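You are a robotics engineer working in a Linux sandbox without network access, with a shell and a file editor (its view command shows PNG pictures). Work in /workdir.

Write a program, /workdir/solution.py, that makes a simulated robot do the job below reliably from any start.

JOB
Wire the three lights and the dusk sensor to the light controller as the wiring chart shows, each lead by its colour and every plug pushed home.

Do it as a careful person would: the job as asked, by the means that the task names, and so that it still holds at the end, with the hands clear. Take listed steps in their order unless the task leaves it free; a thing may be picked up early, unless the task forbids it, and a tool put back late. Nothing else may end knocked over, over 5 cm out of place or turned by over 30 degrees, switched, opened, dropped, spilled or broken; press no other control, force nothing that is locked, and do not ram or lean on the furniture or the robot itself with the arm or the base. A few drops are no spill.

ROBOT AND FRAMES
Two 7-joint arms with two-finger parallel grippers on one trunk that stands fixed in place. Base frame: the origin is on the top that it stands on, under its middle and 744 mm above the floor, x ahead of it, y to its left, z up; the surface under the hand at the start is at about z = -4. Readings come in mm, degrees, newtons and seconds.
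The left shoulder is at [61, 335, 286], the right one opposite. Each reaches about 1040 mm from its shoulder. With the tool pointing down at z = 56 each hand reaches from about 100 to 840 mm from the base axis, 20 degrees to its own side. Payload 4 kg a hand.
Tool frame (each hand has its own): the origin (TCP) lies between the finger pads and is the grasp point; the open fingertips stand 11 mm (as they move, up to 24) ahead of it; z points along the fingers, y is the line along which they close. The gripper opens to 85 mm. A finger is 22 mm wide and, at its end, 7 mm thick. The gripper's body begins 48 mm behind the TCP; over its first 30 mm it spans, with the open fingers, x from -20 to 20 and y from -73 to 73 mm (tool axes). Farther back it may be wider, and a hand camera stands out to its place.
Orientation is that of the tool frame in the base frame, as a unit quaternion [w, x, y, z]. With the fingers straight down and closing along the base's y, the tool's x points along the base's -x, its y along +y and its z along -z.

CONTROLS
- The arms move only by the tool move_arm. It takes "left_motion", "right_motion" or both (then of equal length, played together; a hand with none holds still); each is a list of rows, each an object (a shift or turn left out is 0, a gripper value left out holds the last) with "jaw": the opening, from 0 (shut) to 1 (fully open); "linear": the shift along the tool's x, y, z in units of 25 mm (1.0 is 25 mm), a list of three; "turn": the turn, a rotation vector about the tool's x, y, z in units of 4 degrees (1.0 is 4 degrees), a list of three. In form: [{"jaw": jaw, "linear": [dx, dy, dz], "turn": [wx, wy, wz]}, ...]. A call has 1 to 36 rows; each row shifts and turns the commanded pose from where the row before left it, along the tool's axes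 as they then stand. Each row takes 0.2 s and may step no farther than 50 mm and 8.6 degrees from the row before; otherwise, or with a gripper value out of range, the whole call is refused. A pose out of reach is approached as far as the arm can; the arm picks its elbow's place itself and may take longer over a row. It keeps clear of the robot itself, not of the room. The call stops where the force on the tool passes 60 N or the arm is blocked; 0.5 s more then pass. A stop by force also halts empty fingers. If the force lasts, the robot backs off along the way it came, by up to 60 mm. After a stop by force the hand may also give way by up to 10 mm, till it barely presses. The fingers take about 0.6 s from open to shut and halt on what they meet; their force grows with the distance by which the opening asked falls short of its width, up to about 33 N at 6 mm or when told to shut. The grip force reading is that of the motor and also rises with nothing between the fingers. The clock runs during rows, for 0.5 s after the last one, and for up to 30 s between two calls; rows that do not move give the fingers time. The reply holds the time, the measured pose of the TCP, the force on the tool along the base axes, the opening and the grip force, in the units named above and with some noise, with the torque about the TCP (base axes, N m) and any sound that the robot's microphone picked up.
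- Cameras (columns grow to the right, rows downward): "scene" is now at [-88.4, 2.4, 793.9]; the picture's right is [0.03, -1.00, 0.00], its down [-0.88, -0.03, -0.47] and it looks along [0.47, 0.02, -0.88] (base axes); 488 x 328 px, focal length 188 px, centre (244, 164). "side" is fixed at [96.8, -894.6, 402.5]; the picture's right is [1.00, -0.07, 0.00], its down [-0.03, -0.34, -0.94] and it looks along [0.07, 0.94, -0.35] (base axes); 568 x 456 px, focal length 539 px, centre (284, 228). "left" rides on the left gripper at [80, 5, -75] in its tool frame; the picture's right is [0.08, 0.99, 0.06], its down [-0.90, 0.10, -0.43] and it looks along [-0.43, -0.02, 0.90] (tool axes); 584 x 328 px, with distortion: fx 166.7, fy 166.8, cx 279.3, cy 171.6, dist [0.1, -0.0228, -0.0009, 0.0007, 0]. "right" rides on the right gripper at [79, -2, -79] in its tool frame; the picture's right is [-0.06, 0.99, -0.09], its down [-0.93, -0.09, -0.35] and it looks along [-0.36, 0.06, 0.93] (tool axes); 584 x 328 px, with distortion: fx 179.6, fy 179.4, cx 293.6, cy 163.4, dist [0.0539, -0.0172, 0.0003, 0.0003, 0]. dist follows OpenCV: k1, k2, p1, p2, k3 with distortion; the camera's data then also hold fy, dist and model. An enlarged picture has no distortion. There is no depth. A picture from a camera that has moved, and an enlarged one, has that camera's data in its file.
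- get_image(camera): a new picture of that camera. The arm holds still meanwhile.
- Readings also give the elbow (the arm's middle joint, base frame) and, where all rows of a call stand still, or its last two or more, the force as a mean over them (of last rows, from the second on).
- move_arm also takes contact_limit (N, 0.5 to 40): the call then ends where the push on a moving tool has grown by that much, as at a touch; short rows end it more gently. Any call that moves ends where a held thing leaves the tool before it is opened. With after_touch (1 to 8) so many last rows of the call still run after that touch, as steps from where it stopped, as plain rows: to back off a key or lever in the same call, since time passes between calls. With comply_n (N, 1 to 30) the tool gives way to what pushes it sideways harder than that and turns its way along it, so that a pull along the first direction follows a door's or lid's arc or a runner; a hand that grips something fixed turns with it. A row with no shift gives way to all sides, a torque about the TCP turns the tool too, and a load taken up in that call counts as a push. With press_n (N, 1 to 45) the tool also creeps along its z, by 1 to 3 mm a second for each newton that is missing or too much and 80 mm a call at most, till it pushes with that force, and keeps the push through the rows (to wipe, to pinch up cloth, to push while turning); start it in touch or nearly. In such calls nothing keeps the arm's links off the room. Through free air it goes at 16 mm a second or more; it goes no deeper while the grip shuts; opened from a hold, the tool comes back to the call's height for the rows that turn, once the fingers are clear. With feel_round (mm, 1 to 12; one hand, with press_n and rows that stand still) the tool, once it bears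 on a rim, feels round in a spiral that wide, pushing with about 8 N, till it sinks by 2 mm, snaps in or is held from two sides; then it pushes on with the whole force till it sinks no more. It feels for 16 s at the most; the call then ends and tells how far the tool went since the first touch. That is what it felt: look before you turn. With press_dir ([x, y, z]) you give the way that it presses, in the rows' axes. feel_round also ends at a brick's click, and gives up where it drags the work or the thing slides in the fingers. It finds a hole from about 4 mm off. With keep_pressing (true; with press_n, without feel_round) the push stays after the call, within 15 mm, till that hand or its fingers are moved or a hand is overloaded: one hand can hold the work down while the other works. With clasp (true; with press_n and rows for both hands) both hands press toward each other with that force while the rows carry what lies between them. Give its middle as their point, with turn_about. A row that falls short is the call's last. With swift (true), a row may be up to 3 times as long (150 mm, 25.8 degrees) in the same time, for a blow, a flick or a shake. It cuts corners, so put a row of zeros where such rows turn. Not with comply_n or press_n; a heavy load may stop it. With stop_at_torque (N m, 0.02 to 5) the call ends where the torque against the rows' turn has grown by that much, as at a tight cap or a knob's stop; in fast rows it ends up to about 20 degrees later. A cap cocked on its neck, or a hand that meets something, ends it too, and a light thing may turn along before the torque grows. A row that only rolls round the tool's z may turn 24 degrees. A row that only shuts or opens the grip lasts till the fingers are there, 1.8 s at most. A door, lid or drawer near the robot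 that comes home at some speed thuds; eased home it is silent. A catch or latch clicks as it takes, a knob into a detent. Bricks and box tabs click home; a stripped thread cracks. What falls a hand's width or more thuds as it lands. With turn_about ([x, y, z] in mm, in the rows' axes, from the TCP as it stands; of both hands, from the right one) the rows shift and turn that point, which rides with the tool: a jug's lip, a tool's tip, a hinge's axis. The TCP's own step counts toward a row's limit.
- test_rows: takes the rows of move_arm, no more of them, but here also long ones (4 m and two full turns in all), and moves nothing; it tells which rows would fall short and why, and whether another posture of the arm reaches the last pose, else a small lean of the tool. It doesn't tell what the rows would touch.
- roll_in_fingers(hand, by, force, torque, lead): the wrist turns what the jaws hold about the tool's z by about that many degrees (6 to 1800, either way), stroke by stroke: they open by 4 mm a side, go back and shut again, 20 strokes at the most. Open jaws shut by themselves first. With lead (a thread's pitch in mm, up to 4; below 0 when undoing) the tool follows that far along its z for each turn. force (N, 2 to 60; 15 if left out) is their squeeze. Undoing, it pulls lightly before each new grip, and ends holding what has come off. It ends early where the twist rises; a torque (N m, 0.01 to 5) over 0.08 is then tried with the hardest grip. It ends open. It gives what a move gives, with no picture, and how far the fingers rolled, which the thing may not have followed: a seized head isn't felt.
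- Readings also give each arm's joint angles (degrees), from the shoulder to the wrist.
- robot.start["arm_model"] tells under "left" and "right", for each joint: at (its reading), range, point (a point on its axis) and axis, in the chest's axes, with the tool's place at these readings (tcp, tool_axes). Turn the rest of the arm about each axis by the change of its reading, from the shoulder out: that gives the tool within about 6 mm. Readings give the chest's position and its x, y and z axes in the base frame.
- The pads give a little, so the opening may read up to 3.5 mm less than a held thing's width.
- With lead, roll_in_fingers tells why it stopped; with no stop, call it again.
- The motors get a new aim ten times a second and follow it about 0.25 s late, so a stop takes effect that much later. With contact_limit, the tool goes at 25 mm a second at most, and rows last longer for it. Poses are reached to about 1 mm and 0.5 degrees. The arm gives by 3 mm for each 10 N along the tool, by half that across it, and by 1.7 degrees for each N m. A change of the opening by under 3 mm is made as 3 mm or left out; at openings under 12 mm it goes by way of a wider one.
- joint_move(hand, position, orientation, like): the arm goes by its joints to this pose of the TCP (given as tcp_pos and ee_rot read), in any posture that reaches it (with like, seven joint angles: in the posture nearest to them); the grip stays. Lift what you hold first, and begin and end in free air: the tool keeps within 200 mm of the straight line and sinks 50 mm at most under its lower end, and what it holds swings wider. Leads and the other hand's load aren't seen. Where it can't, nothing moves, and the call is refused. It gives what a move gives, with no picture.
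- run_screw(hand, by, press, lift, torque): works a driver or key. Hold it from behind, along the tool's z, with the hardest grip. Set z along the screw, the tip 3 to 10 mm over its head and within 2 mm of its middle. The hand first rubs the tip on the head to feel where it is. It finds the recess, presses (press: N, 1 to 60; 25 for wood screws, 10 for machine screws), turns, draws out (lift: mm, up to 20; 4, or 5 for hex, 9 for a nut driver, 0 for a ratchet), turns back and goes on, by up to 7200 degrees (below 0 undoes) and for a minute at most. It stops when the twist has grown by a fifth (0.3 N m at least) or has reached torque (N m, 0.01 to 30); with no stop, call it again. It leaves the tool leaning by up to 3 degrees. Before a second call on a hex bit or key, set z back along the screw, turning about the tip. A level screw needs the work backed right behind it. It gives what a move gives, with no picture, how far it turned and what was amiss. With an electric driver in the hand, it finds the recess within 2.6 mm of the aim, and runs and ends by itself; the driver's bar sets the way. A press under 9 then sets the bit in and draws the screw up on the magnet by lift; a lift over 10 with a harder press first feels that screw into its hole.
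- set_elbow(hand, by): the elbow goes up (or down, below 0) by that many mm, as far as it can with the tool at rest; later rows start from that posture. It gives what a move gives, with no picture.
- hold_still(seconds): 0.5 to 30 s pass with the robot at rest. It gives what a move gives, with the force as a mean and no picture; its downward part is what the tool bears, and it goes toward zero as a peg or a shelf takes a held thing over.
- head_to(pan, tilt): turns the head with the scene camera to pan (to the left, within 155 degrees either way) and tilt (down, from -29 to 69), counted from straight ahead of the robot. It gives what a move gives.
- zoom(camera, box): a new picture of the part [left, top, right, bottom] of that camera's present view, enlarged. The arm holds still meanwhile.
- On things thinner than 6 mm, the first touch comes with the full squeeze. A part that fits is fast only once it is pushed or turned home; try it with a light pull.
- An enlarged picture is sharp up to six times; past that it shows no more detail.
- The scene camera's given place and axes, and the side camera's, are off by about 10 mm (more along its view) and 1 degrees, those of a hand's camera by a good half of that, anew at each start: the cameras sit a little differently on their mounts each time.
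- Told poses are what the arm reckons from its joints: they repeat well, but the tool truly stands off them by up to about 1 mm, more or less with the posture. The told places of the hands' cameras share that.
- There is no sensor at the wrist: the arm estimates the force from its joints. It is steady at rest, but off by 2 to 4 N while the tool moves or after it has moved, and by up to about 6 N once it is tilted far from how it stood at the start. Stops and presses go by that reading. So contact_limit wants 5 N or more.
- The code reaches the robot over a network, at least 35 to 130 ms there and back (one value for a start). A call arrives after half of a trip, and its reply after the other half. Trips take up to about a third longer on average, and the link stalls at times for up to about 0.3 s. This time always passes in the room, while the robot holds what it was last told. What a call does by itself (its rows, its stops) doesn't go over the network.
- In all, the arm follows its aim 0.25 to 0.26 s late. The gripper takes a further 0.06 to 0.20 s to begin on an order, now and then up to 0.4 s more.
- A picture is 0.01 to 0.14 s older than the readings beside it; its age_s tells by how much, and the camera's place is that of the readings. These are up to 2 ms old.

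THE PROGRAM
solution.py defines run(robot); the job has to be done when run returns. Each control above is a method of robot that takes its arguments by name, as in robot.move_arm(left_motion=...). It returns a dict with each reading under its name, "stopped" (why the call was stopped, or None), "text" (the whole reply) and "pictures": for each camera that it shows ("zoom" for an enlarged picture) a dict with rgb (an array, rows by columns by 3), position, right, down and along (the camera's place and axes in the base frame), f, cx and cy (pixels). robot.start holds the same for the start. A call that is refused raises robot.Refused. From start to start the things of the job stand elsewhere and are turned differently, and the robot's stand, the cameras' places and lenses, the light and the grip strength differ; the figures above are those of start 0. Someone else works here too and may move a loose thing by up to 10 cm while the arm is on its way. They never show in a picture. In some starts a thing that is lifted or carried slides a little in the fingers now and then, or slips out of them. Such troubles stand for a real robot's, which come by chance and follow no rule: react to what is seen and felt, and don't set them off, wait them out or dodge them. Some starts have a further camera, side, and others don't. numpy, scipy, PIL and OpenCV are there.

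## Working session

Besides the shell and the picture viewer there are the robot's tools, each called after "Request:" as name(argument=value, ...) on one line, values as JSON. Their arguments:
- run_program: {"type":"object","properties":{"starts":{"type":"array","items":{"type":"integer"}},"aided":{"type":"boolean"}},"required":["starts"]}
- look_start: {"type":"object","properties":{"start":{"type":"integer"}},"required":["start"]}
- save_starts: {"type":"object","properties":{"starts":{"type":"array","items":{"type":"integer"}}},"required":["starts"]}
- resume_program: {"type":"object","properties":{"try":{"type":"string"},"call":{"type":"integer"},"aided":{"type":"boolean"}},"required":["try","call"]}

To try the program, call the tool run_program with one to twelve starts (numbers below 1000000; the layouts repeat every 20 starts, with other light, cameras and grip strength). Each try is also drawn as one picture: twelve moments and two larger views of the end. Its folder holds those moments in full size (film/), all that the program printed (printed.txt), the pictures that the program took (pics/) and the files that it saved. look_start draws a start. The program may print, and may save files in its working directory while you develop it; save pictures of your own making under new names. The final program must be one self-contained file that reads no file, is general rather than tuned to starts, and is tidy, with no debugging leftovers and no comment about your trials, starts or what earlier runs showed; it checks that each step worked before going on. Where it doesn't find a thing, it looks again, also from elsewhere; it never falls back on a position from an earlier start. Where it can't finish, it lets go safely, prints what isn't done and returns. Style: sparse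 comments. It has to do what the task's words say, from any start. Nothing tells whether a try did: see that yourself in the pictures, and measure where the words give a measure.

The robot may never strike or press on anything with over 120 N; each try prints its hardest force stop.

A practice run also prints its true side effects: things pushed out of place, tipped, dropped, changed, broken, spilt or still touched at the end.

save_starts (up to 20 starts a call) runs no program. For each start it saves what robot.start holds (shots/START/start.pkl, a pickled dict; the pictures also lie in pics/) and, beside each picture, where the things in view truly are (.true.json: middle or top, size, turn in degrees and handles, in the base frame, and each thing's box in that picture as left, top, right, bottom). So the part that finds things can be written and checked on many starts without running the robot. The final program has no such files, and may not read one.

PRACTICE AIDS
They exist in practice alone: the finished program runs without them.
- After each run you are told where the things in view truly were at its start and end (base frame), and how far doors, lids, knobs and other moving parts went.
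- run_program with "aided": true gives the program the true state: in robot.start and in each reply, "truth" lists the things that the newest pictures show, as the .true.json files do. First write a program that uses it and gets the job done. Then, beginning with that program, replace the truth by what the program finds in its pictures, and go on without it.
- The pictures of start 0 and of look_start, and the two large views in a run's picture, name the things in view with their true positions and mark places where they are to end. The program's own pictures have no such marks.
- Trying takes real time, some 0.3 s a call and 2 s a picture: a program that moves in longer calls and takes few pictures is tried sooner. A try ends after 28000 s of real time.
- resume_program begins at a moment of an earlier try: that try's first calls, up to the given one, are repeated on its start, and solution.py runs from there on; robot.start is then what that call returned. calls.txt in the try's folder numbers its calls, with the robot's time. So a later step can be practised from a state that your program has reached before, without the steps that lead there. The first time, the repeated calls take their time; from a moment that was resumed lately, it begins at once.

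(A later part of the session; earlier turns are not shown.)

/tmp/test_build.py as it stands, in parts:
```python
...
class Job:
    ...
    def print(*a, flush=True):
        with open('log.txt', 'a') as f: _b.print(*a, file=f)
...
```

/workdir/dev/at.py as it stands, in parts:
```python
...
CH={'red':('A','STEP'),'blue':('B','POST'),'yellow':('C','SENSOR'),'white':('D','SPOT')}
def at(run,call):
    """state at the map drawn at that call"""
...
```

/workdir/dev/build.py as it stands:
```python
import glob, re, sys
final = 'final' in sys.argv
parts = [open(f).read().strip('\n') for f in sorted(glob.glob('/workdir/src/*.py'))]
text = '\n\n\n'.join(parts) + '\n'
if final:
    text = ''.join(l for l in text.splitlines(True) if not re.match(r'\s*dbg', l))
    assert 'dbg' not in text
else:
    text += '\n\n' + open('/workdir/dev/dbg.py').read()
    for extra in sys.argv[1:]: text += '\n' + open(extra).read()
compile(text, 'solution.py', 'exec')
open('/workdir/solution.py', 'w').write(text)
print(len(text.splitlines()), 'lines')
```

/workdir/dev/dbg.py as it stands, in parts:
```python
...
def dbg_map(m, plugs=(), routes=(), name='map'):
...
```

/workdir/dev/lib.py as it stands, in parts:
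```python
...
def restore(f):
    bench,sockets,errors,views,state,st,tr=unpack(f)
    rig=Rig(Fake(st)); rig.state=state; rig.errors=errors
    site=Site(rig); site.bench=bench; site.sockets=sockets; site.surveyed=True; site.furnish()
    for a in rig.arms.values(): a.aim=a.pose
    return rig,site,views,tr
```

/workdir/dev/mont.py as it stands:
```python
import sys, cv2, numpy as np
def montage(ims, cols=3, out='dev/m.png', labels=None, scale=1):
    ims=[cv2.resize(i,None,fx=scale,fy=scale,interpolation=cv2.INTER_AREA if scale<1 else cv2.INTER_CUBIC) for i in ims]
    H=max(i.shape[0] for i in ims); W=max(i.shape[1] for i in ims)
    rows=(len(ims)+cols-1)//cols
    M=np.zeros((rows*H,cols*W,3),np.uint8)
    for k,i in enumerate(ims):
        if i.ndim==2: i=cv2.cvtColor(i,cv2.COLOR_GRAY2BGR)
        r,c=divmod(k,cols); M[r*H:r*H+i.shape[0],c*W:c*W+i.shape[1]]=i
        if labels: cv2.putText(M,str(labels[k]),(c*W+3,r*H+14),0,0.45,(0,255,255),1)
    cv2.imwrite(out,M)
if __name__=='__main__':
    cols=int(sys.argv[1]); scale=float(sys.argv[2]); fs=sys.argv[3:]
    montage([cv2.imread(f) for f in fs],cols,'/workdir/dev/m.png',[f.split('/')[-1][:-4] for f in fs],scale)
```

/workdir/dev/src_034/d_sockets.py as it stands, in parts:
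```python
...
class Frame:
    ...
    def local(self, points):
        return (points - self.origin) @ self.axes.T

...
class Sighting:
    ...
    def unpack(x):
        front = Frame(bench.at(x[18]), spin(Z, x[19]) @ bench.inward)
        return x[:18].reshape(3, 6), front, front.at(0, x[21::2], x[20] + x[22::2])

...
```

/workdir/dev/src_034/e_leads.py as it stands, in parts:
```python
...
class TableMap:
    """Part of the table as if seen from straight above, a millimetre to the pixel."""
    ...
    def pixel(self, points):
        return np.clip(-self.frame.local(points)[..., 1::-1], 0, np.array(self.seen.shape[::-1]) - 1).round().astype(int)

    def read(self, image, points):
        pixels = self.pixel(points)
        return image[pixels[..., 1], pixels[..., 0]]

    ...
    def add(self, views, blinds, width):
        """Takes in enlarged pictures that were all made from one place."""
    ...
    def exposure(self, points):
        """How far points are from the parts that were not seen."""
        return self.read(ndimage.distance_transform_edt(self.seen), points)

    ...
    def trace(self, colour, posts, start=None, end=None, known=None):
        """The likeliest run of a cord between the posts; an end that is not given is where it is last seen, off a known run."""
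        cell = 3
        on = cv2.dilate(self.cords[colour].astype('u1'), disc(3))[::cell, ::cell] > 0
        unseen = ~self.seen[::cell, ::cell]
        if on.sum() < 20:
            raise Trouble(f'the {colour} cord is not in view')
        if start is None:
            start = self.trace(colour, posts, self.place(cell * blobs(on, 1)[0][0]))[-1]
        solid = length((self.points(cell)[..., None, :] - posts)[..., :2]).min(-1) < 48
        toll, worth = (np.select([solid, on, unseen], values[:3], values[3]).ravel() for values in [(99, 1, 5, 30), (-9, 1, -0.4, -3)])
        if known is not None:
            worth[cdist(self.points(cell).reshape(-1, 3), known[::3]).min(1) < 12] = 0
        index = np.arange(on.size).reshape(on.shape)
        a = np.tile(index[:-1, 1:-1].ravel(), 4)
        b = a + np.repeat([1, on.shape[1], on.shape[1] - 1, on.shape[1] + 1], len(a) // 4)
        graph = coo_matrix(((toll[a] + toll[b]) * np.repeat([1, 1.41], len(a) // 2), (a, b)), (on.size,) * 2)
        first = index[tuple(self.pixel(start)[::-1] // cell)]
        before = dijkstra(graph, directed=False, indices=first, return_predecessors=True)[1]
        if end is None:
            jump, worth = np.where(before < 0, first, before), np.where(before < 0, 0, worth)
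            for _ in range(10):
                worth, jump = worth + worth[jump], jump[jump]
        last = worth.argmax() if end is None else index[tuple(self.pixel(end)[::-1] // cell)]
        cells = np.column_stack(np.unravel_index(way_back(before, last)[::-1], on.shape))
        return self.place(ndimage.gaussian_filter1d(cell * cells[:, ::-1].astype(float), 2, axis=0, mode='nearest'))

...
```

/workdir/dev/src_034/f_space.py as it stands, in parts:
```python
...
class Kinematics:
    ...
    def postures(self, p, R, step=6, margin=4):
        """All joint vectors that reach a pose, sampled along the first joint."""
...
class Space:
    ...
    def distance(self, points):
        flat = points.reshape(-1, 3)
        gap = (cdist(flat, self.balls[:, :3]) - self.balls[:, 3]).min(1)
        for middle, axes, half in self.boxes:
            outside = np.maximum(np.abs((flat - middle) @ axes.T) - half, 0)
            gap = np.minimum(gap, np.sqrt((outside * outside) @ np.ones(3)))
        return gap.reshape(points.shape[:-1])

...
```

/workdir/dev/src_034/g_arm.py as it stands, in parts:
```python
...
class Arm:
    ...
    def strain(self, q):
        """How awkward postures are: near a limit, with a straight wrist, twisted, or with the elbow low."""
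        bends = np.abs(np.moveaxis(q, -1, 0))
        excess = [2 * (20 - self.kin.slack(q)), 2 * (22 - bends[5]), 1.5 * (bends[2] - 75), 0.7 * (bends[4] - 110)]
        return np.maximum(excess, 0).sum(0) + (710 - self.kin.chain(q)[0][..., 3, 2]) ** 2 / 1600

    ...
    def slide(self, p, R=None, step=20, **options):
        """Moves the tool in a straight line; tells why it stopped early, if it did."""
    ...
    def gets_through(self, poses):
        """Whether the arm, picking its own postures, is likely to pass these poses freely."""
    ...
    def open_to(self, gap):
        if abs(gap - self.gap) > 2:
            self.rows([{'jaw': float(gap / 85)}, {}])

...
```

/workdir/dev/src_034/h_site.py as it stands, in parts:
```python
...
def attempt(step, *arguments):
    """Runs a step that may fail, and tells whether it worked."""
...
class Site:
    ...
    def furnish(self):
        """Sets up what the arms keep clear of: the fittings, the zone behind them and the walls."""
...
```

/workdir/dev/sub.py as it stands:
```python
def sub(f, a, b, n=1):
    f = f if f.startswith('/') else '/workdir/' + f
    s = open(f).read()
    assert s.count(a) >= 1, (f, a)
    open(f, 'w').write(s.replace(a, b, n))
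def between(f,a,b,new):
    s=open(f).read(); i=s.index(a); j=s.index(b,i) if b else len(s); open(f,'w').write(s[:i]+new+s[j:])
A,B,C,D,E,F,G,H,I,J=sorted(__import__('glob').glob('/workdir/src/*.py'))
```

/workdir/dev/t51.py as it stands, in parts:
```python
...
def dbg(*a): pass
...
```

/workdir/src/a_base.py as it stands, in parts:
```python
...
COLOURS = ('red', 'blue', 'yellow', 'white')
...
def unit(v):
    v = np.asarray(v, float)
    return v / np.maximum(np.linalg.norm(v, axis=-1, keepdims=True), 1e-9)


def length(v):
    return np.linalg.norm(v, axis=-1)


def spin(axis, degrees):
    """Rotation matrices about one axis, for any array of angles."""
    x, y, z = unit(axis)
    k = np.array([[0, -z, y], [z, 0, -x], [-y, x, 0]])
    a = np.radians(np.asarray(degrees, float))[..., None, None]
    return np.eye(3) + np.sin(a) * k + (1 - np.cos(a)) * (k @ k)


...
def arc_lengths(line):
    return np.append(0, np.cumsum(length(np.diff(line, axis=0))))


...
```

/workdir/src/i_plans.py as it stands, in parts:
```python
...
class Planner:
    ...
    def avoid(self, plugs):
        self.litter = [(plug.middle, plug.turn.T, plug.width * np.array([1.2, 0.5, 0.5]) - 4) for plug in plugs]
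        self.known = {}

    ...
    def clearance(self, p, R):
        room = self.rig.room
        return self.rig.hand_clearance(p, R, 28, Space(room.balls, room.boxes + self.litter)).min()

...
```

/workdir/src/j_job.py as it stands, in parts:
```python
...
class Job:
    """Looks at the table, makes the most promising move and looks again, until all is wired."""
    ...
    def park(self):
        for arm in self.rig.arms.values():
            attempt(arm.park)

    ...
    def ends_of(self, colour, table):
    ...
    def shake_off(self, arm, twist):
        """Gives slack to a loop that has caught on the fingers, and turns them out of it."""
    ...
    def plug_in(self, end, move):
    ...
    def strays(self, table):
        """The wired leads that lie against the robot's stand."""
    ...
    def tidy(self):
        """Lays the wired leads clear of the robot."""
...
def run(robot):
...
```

View /workdir/dev/m.png

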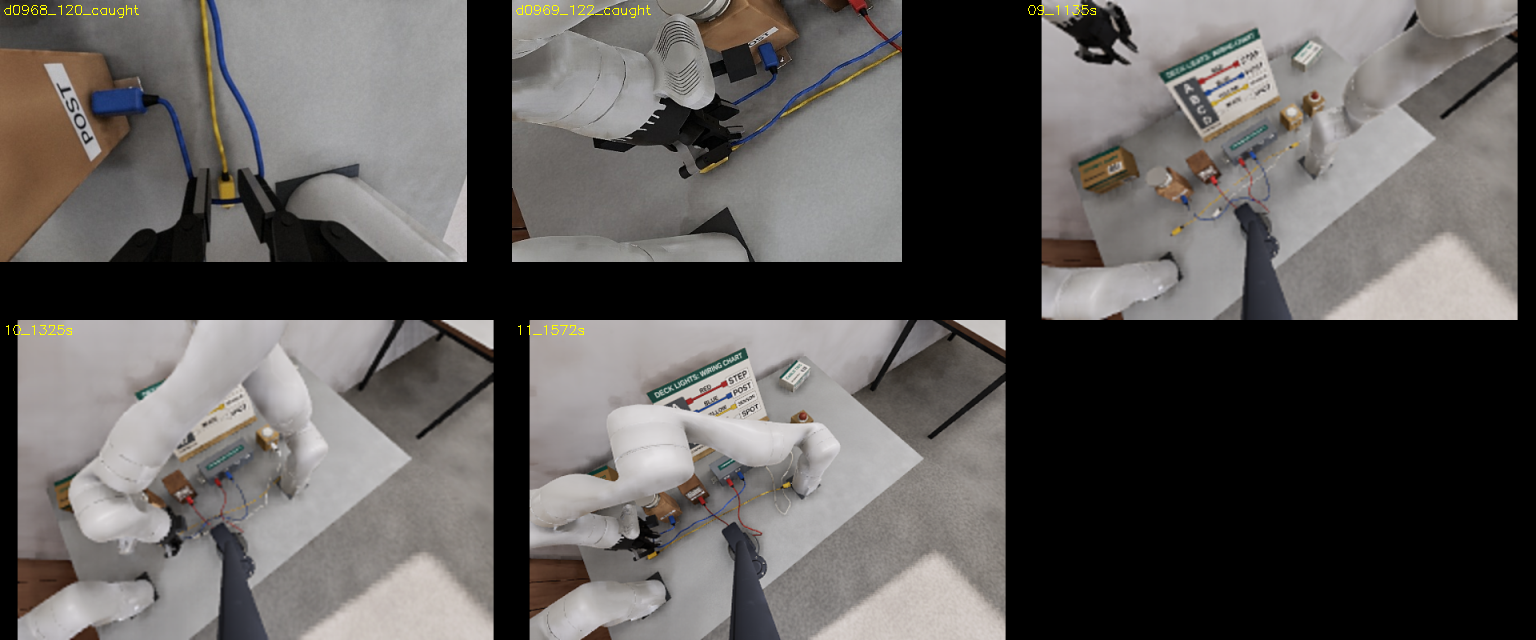

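```bash
cd /workdir && python3 dev/mont.py 3 0.8 runs/038_start657/d0968_120_caught.jpg runs/038_start657/d0969_122_caught.jpg $(ls runs/038_start657/film/* | tail -3); sed -n 430,445p runs/038_start657/log.txt | cut -c1-200; sed -n 962,972p runs/038_start657/calls.txt | cut -c1-200
```

```text
a lead has caught on the right hand
not done: no plug in C, SENSOR
962 1543.5 s move_arm
963 1545.7 s move_arm
964 1548.3 s move_arm
965 1550.5 s move_arm
966 1552.5 s move_arm
967 1553.9 s move_arm
968 1554.0 s zoom
969 1554.0 s zoom
970 1555.4 s move_arm
971 1555.4 s zoom
972 1555.5 s zoom
```

View /workdir/dev/m.png

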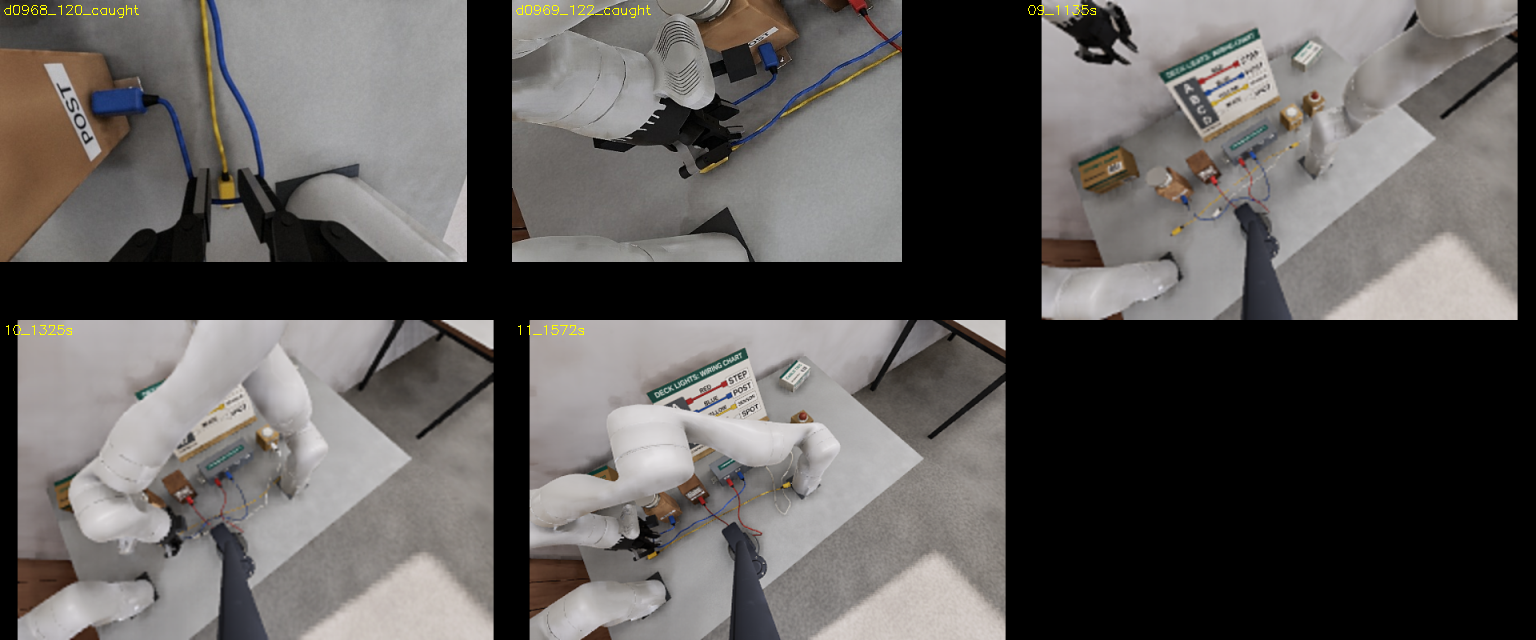

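```bash
cd /workdir && python3 - <<'EOF'
exec(open('dev/sub.py').read())
between(J, "    def shake_off(", "    def plug_in(", '''    def shake_off(self, arm, twist):
        """Gives slack to a loop that has caught on the fingers, and turns them out of it."""
        p, R = arm.pose
        dbg('shake', p, arm.force, twist, self.planner.clearance(p, R))
        toward, room = unit(unit(arm.force) - 0.2 * Z), self.planner.clearance(p, R) - 0.5
        ways = [far * toward * [1, 1, sink] for far, sink in [(160, 1), (120, 1), (80, 1), (100, 0), (40, 1), (50, 0)]]
        for (share, margin), way, veer in itertools.product([(1, 12), (0.5, 12), (0, 12), (0, 3)], ways, (0, -20, 20, -40, 40)):
            low, turns = p + spin(Z, veer) @ way, R @ spin(Z, np.linspace(0, share * twist, 6))
            low[2] = max(low[2], self.rig.table + 45)
            poses = [(place, R) for place in np.linspace(p, low, 6)] + [(low, turn) for turn in turns]
            rooms = [self.planner.clearance(*pose) for pose in poses]
            if min(rooms) > min(room, margin) and min(rooms[6:]) > margin and (not share or arm.gets_through(poses)):
                dbg('  slack', share, margin, way, veer)
                arm.slide(low, contact_limit=12)
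                if margin > 3:
                    arm.open_to(48)
                    arm.slide(arm.aim[0], turns[-1], contact_limit=9)
                arm.open_to(self.site.width)
                return

''')
between(J, "    def strays(", "    def tidy(", '''    def strays(self, table):
        """The wired leads that lie against the robot's stand; the hands look where a run is near it or seems too short."""
        stand, searched = self.rig.stand, []
        while True:
            ends, spots = [self.ends_of(colour, table)[0] for colour in COLOURS], []
            for end in ends:
                room, hidden = stand.distance(end.run), ~table.read(table.seen, end.run)
                spots += list(end.run[(room < 25) | (room < 70) & hidden])
                if arc_lengths(end.run)[-1] < 450 and hidden.mean() > 0.5 and room.min() < 180:
                    spots.append(end.run[room.argmin()] - room.min() / 2 * self.site.bench.inward)
                dbg('  stray', end.colour, room.min(), arc_lengths(end.run)[-1], hidden.mean())
            spots = [spot for spot in spots if all(length(spot - other) > 110 for other in searched)]
            if not spots:
                break
            searched.append(min(spots, key=stand.distance))
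            attempt(self.search, table, searched[-1])
        self.park()
        dbg_map(table, [], [end.run for end in ends])
        return [end for end in ends if (stand.distance(end.run) + np.minimum(table.exposure(end.run), 8)).min() < 16]

''')
EOF
python3 dev/build.py; cat dev/lib.py | head -40; grep -n "def dbg_fingers" -A14 dev/dbg.py; cat dev/t51.py
```

```text
2365 lines
import glob, json, pickle, sys, os, time
sys.path.insert(0,'/workdir/dev')
for _f in sorted(glob.glob('/workdir/src/*.py'))+['/workdir/dev/dbg.py']: exec(compile(open(_f).read(),_f,'exec'))
from mont import montage
IMS=[]
def dbg_image(name,image):
    image=np.clip(np.asarray(image,float),0,255).astype('u1'); IMS.append((name,np.ascontiguousarray(image[...,::-1]) if image.ndim==3 else image))
def flush(cols=4,scale=1):
    montage([i for _,i in IMS],cols,'/workdir/dev/m.png',[n for n,_ in IMS],scale); IMS.clear()
def load(f,cam='scene'):
    f=f.replace('.png','').replace('.json','')
    c=json.load(open(f+'.json')); c['rgb']=cv2.imread(f+'.png')[:,:,::-1].copy(); return View.of(cam,c)
def unpack(f):
    def back(t):
        if isinstance(t,list): return [back(x) for x in t]
        if isinstance(t,dict):
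            d={k:back(x) for k,x in t.items() if k!='_cls'}
            if 'rgb' in d: d['rgb']=d['rgb'].astype('f4')
            return globals()[t['_cls']](**d) if '_cls' in t else d
        return t
    return back(pickle.load(open(f,'rb')))
def start(i): return pickle.load(open(f'/workdir/shots/{i}/start.pkl','rb'))
def truth(i):
    T={}
    for f in glob.glob(f'/workdir/shots/{i}/pics/*.true.json'):
        for t in json.load(open(f))['things']: T[(t['name'],tuple(t['centre']))]=t
    return list(T.values())
class Fake:
    Refused=RuntimeError
    def __init__(s,st): s.start=st
def restore(f):
    bench,sockets,errors,views,state,st,tr=unpack(f)
    rig=Rig(Fake(st)); rig.state=state; rig.errors=errors
    site=Site(rig); site.bench=bench; site.sockets=sockets; site.surveyed=True; site.furnish()
    for a in rig.arms.values(): a.aim=a.pose
    return rig,site,views,tr
105:def dbg_fingers(arm, name):
106-    p, R = arm.pose
107-    for camera, radius in ((arm.hand, 62), ('scene', 170)):
108-        view = arm.rig.true(arm.rig.look(camera, around(p - 10 * R[:, 2], radius)))
109-        dbg_image(name, view.rgb)
110-        if camera in HANDS: dbg_save(name, view, arm.pose, arm.gap)
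import sys
ARGS=sys.argv[1:]
exec(open('/workdir/dev/at.py').read())
def dbg(*a): pass
import textwrap
s=open('/workdir/dev/src_034/i_plans.py').read(); i=s.index('    def clearing'); j=s.index('    def openness')
exec(textwrap.dedent(s[i:j]).replace('def clearing','def old_clearing'))
for x in ARGS:
    r,c,colour=x.split(':')
    rig,site,job,m,E=at(r,int(c))
    end=job.ends_of(colour,m)[0]
    points, m.plugs = m.points(8), []
    rims = points[np.abs(rig.stand.distance(points) - 5) < 4]
    job.planner.avoid([])
    out=[]
    for f in (old_clearing, Planner.clearing):
        mv=f(job.planner,end,m,rims,0)
        out.append(mv and (site.bench.local(mv.spot)[:2].round().tolist(), site.bench.local(compose(mv.poses[-2],inverse(mv.grip))[0])[:2].round().tolist()))
    print(x,'same' if out[0]==out[1] else out)
```

```bash
cd /workdir && cat > dev/t52.py <<'EOF'
exec(open('/workdir/dev/at.py').read())
def dbg(*a): print(*a)
rig,site,job,m,E=at('038_start657',949)
job.planner.avoid([])
arm=rig.arms['right']
view,pose,gap=unpack('/workdir/runs/038_start657/d0968_121_caught.pkl')[:3]
p,R=pose
q=arm.kin.postures(p,R); q=q[np.argmin(arm.strain(q))]
rig.state=dict(rig.state); rig.state['right_tcp_pos']=p; rig.state['right_ee_rot']=np.roll(Rotation.from_matrix(R).as_quat(),1); rig.state['right_joint angles']=q; rig.state['right_finger_gap']=gap
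arm.aim=arm.pose
arm.slide=lambda *a,**k: None
arm.open_to=lambda *a,**k: None
for tw,f in [(30,[1.7,-4.7,-2.3]),(60,[.8,-4.7,.1]),(90,[.3,-4.5,-2.7]),(-60,[.3,-5.1,-3]),(-90,[2.2,-5.2,-1.4]),(120,[.6,-5.4,-2.9])]:
    rig.state['right_contact_force']=f
    t=time.time(); job.shake_off(arm,tw); print(time.time()-t)
for r in ('038_start637','038_start677','037_start528','037_start538'):
    fs=sorted(glob.glob(f'/workdir/runs/{r}/*views.pkl'))
    for f in fs[::-1]:
        views,blinds,seated,table,state,head=unpack(f)[:6]
        if views[0].camera=='scene': break
    rig,site,_,tr=restore(glob.glob(f'/workdir/runs/{r}/*site.pkl')[0]); site.chart=CH; job=Job(site)
    rig.state=state; rig.head=head; site.seated=seated; rig.table=site.bench.origin[2]=table; site.furnish(); m=TableMap(site.bench,40,430,630)
    m.add(views,blinds,16.3)
    job.park=lambda: None
    job.search=lambda table,spot: print('   SEARCH',site.bench.local(spot).round())
    dbg_map=lambda *a: None
    print(r); print([e.colour for e in job.strays(m)])
EOF
python3 dev/t52.py 2>&1 | awk '!s[$0]++' | cut -c1-150
```

```text
shake [171.2 213.6  87.2] [ 1.7 -4.7 -2.3] 30 5.451106279156242
  slack 0 3 [  45.  -124.4  -90. ] -40
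0.276256799697876
shake [171.2 213.6  87.2] [ 0.8 -4.7  0.1] 60 5.451106279156242
  slack 0 12 [  26.4 -155.3  -28.2] -40
0.22841358184814453
shake [171.2 213.6  87.2] [ 0.3 -4.5 -2.7] 90 5.451106279156242
  slack 0 12 [   8.2 -122.7 -102.3] -40
0.21926403045654297
shake [171.2 213.6  87.2] [ 0.3 -5.1 -3. ] -60 5.451106279156242
  slack 1 12 [   7.3 -123.6 -101.4] -40
0.02219676971435547
shake [171.2 213.6  87.2] [ 2.2 -5.2 -1.4] -90 5.451106279156242
  slack 0 3 [  56.8 -134.2  -66.1] -40
0.27567148208618164
shake [171.2 213.6  87.2] [ 0.6 -5.4 -2.9] 120 5.451106279156242
  slack 0 12 [  14.1 -126.6  -96.9] -40
0.21606111526489258
038_start637
  stray red 97.89305112589754 659.0147006100841 0.07608695652173914
  stray blue 87.98140300253662 579.1667526010838 0.08125
  stray yellow 113.01523181982685 1695.1847787686274 0.8333333333333334
  stray white 1.4520668259874299 700.846291614133 0.271356783919598
   SEARCH [-119. -141.    3.]
['white']
038_start677
  stray red 130.5718082998708 1076.9233733587012 0.7777777777777778
  stray blue 147.99286950625256 1009.9910334501338 0.7777777777777778
  stray yellow 113.7731416385842 1693.3847371355578 0.8333333333333334
  stray white 1.4877831245487982 419.4373845103089 0.5625
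   SEARCH [-120. -144.    3.]
   SEARCH [ -53. -232.    3.]
037_start528
  stray red 85.17394067010625 602.121918716148 0.08383233532934131
  stray blue 91.74106858308124 604.9338310035486 0.07692307692307693
  stray yellow 13.515357580162899 621.5385991645221 0.08045977011494253
  stray white 68.38149425584055 616.8712044479992 0.08235294117647059
   SEARCH [-197. -234.    3.]
[]
037_start538
  stray red 47.493174382915804 594.0731334839309 0.07692307692307693
  stray blue 54.279789080216844 606.8249460757058 0.07100591715976332
  stray yellow 26.638806047927584 591.3868877912166 0.08695652173913043
  stray white 34.509665621519545 600.0862475952453 0.18787878787878787
   SEARCH [-185. -114.    3.]
```

```bash
cd /workdir && python3 - <<'EOF'
exec(open('dev/sub.py').read())
sub(E, "        last = worth.argmax() if end is None else index[tuple(self.pixel(end)[::-1] // cell)]\n",
 "        last = np.where(before < 0, -np.inf, worth).argmax() if end is None else index[tuple(self.pixel(end)[::-1] // cell)]\n")
EOF
sed -i "s/('038_start637','038_start677','037_start528','037_start538')/['038_start637','038_start677','037_start597']+['033_start50%d'%k for k in range(10)]/" dev/t52.py
python3 dev/t52.py 2>&1 | tail -n +19 | awk '!s[$0]++' | sed -E 's/(\.[0-9]{2})[0-9]+/\1/g' | paste -sd' ' | sed 's/ 03/\n03/g; s/  */ /g; s/stray //g'
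```

```text
038_start637 red 97.89 659.01 0.07 blue 87.98 579.16 0.08 yellow 11.67 454.19 0.56 white 1.45 700.84 0.27 SEARCH [-119. -141. 3.] SEARCH [ -98. -249. 3.] ['yellow', 'white']
038_start677 red 21.23 556.11 0.20 blue 56.74 544.22 0.10 yellow 1.48 470.93 0.66 white 1.48 419.43 0.56 SEARCH [-120. -144. 3.] SEARCH [-170. 141. 3.] SEARCH [ -98. -252. 3.]
037_start597 red 49.75 604.57 0.21 blue 48.15 567.24 0.21 yellow 0.0 583.61 0.53 white 0.0 606.49 0.27 SEARCH [-121. -126. 3.] SEARCH [ -98. -234. 3.] SEARCH [-145. 204. 3.] Traceback (most recent call last): File "/workdir/dev/t52.py", line 21, in <module> rig,site,_,tr=restore(glob.glob(f'/workdir/runs/{r}/*site.pkl')[0]); site.chart=CH; job=Job(site) ~~~~~~~~~~~~~~~~~~~~~~~~~~~~~~~~~~~~~~~~~^^^ IndexError: list index out of range
```

```bash
cd /workdir && python3 - <<'EOF'
exec(open('dev/sub.py').read())
between(J, "    def strays(", "    def tidy(", '''    def strays(self, table):
        """The wired leads that lie against the robot's stand; the hands look wherever one comes near it."""
        stand, searched = self.rig.stand, []
        while True:
            ends = [self.ends_of(colour, table)[0] for colour in COLOURS]
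            runs = np.vstack([end.run for end in ends])
            near = stand.distance(runs) < np.where(table.read(table.seen, runs), 25, 70)
            dbg('  stray', [round(stand.distance(end.run).min()) for end in ends])
            spots = [spot for spot in runs[near] if all(length(spot - other) > 110 for other in searched)]
            if not spots:
                break
            searched.append(min(spots, key=stand.distance))
            attempt(self.search, table, searched[-1])
        self.park()
        dbg_map(table, [], [end.run for end in ends])
        return [end for end in ends if (stand.distance(end.run) + np.minimum(table.exposure(end.run), 8)).min() < 16]

''')
EOF
sed -i "s/+\['033_start50%d'%k for k in range(10)\]/+['037_start528','037_start538']/" dev/t52.py
python3 dev/t52.py 2>&1 | tail -n +19 | paste -sd' ' | sed 's/ 03/\n03/g; s/  */ /g; s/stray //g'
python3 dev/build.py final; grep -c dbg solution.py; awk 'length>140' solution.py | wc -l; awk '{ if (length>m) m=length } END {print m}' solution.py; python3 -m pyflakes solution.py 2>&1 | head
python3 - <<'EOF'
import ast,re
s=open('/workdir/solution.py').read(); t=ast.parse(s)
names=[n.name for n in ast.walk(t) if isinstance(n,(ast.FunctionDef,ast.ClassDef))]+[a.asname or a.name for n in ast.walk(t) if isinstance(n,(ast.Import,ast.ImportFrom)) for a in n.names]+[x.id for n in t.body if isinstance(n,ast.Assign) for tg in n.targets for x in ast.walk(tg) if isinstance(x,ast.Name)]
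print('unused',[n for n in names if len(re.findall(r'\b'+n+r'\b',s))<2])
for f in ast.walk(t):
    if isinstance(f,ast.FunctionDef):
        st={x.id for x in ast.walk(f) if isinstance(x,ast.Name) and isinstance(x.ctx,ast.Store)}|{a.arg for a in f.args.args}
        ld={x.id for x in ast.walk(f) if isinstance(x,ast.Name) and isinstance(x.ctx,ast.Load)}
        if st-ld-{'_','self','cls'}: print(f.name, st-ld-{'_','self'})
print(re.findall(r'open\(|pickle|truth|imwrite',s))
EOF
sed -n 1,60p solution.py; diff dev/solution_034.py solution.py | grep -c '^[<>]'
```

```text
038_start637 [98, 88, 12, 1] SEARCH [-119. -141. 3.] [98, 88, 12, 1] SEARCH [ -98. -249. 3.] [98, 88, 12, 1] ['yellow', 'white']
038_start677 [21, 57, 1, 1] SEARCH [-119. -144. 3.] [21, 57, 1, 1] SEARCH [-170. 141. 3.] [21, 57, 1, 1] SEARCH [ -98. -252. 3.] [21, 57, 1, 1] ['yellow', 'white']
037_start597 [50, 48, 0, 0] SEARCH [-121. -126. 3.] [50, 48, 0, 0] SEARCH [ -98. -234. 3.] [50, 48, 0, 0] SEARCH [-145. 204. 3.] [50, 48, 0, 0] ['yellow', 'white']
037_start528 [85, 92, 14, 68] SEARCH [-197. -234. 3.] [85, 92, 14, 68] []
037_start538 [47, 54, 27, 35] SEARCH [-185. -114. 3.] [47, 54, 27, 35] []
2206 lines
0
0
139
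python3.13: No module named pyflakes
unused []
[]
"""Wires three lights and a dusk sensor to their controller as the wiring chart shows."""
import itertools
from collections import Counter
from contextlib import suppress
from dataclasses import dataclass, replace

import cv2
import numpy as np
from scipy import ndimage
from scipy.optimize import least_squares, linear_sum_assignment
from scipy.sparse import coo_matrix
from scipy.sparse.csgraph import dijkstra
from scipy.spatial.distance import cdist
from scipy.spatial.transform import Rotation

HANDS = ('left', 'right')
CAMERAS = (*HANDS, 'scene')
COLOURS = ('red', 'blue', 'yellow', 'white')
LETTERS = ('A', 'B', 'C', 'D')
# Each device's height over its socket, and the spans of its lamp or dome: inward, to the left and up.
SHAPES = {'POST': (122, (2, 76), (-36, 36), (120, 176)), 'STEP': (100, (-7, 0), (-33, 33), (38, 90)),
          'SPOT': (45, (4, 72), (-32, 32), (40, 52)), 'SENSOR': (45, (11, 62), (-24, 24), (40, 78))}
DEVICES = tuple(SHAPES)
HUES = {'red': 0, 'yellow': 49, 'green': 160, 'blue': 221}
CHANNELS = {'red': (1, -1, 0), 'yellow': (0, 1, -1), 'blue': (-1, 0, 1), 'white': (0, 0, 1), 'black': (-0.5, 0, -0.5)}
JOINT_TORQUES = (32, 32, 32, 32, 9, 9, 9)
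X, Y, Z = np.eye(3)
DOWN = np.diag([-1., 1, -1])


class Trouble(Exception):
    """A step did not work."""


class Refusal(Trouble):
    """The robot would not make a move."""


class Tangle(Exception):
    """A lead holds a hand, which cannot leave without tearing at it."""


# ---------------------------------------------------------------- geometry

def unit(v):
    v = np.asarray(v, float)
    return v / np.maximum(np.linalg.norm(v, axis=-1, keepdims=True), 1e-9)


def length(v):
    return np.linalg.norm(v, axis=-1)


def spin(axis, degrees):
    """Rotation matrices about one axis, for any array of angles."""
    x, y, z = unit(axis)
    k = np.array([[0, -z, y], [z, 0, -x], [-y, x, 0]])
    a = np.radians(np.asarray(degrees, float))[..., None, None]
    return np.eye(3) + np.sin(a) * k + (1 - np.cos(a)) * (k @ k)

83
```

```bash
cd /workdir && cp solution.py dev/solution_039.py && rm -rf dev/src_039 && cp -r src dev/src_039 && df -h . | tail -1
```

```text
/dev/vda        252G   30G   52G  37% /
```

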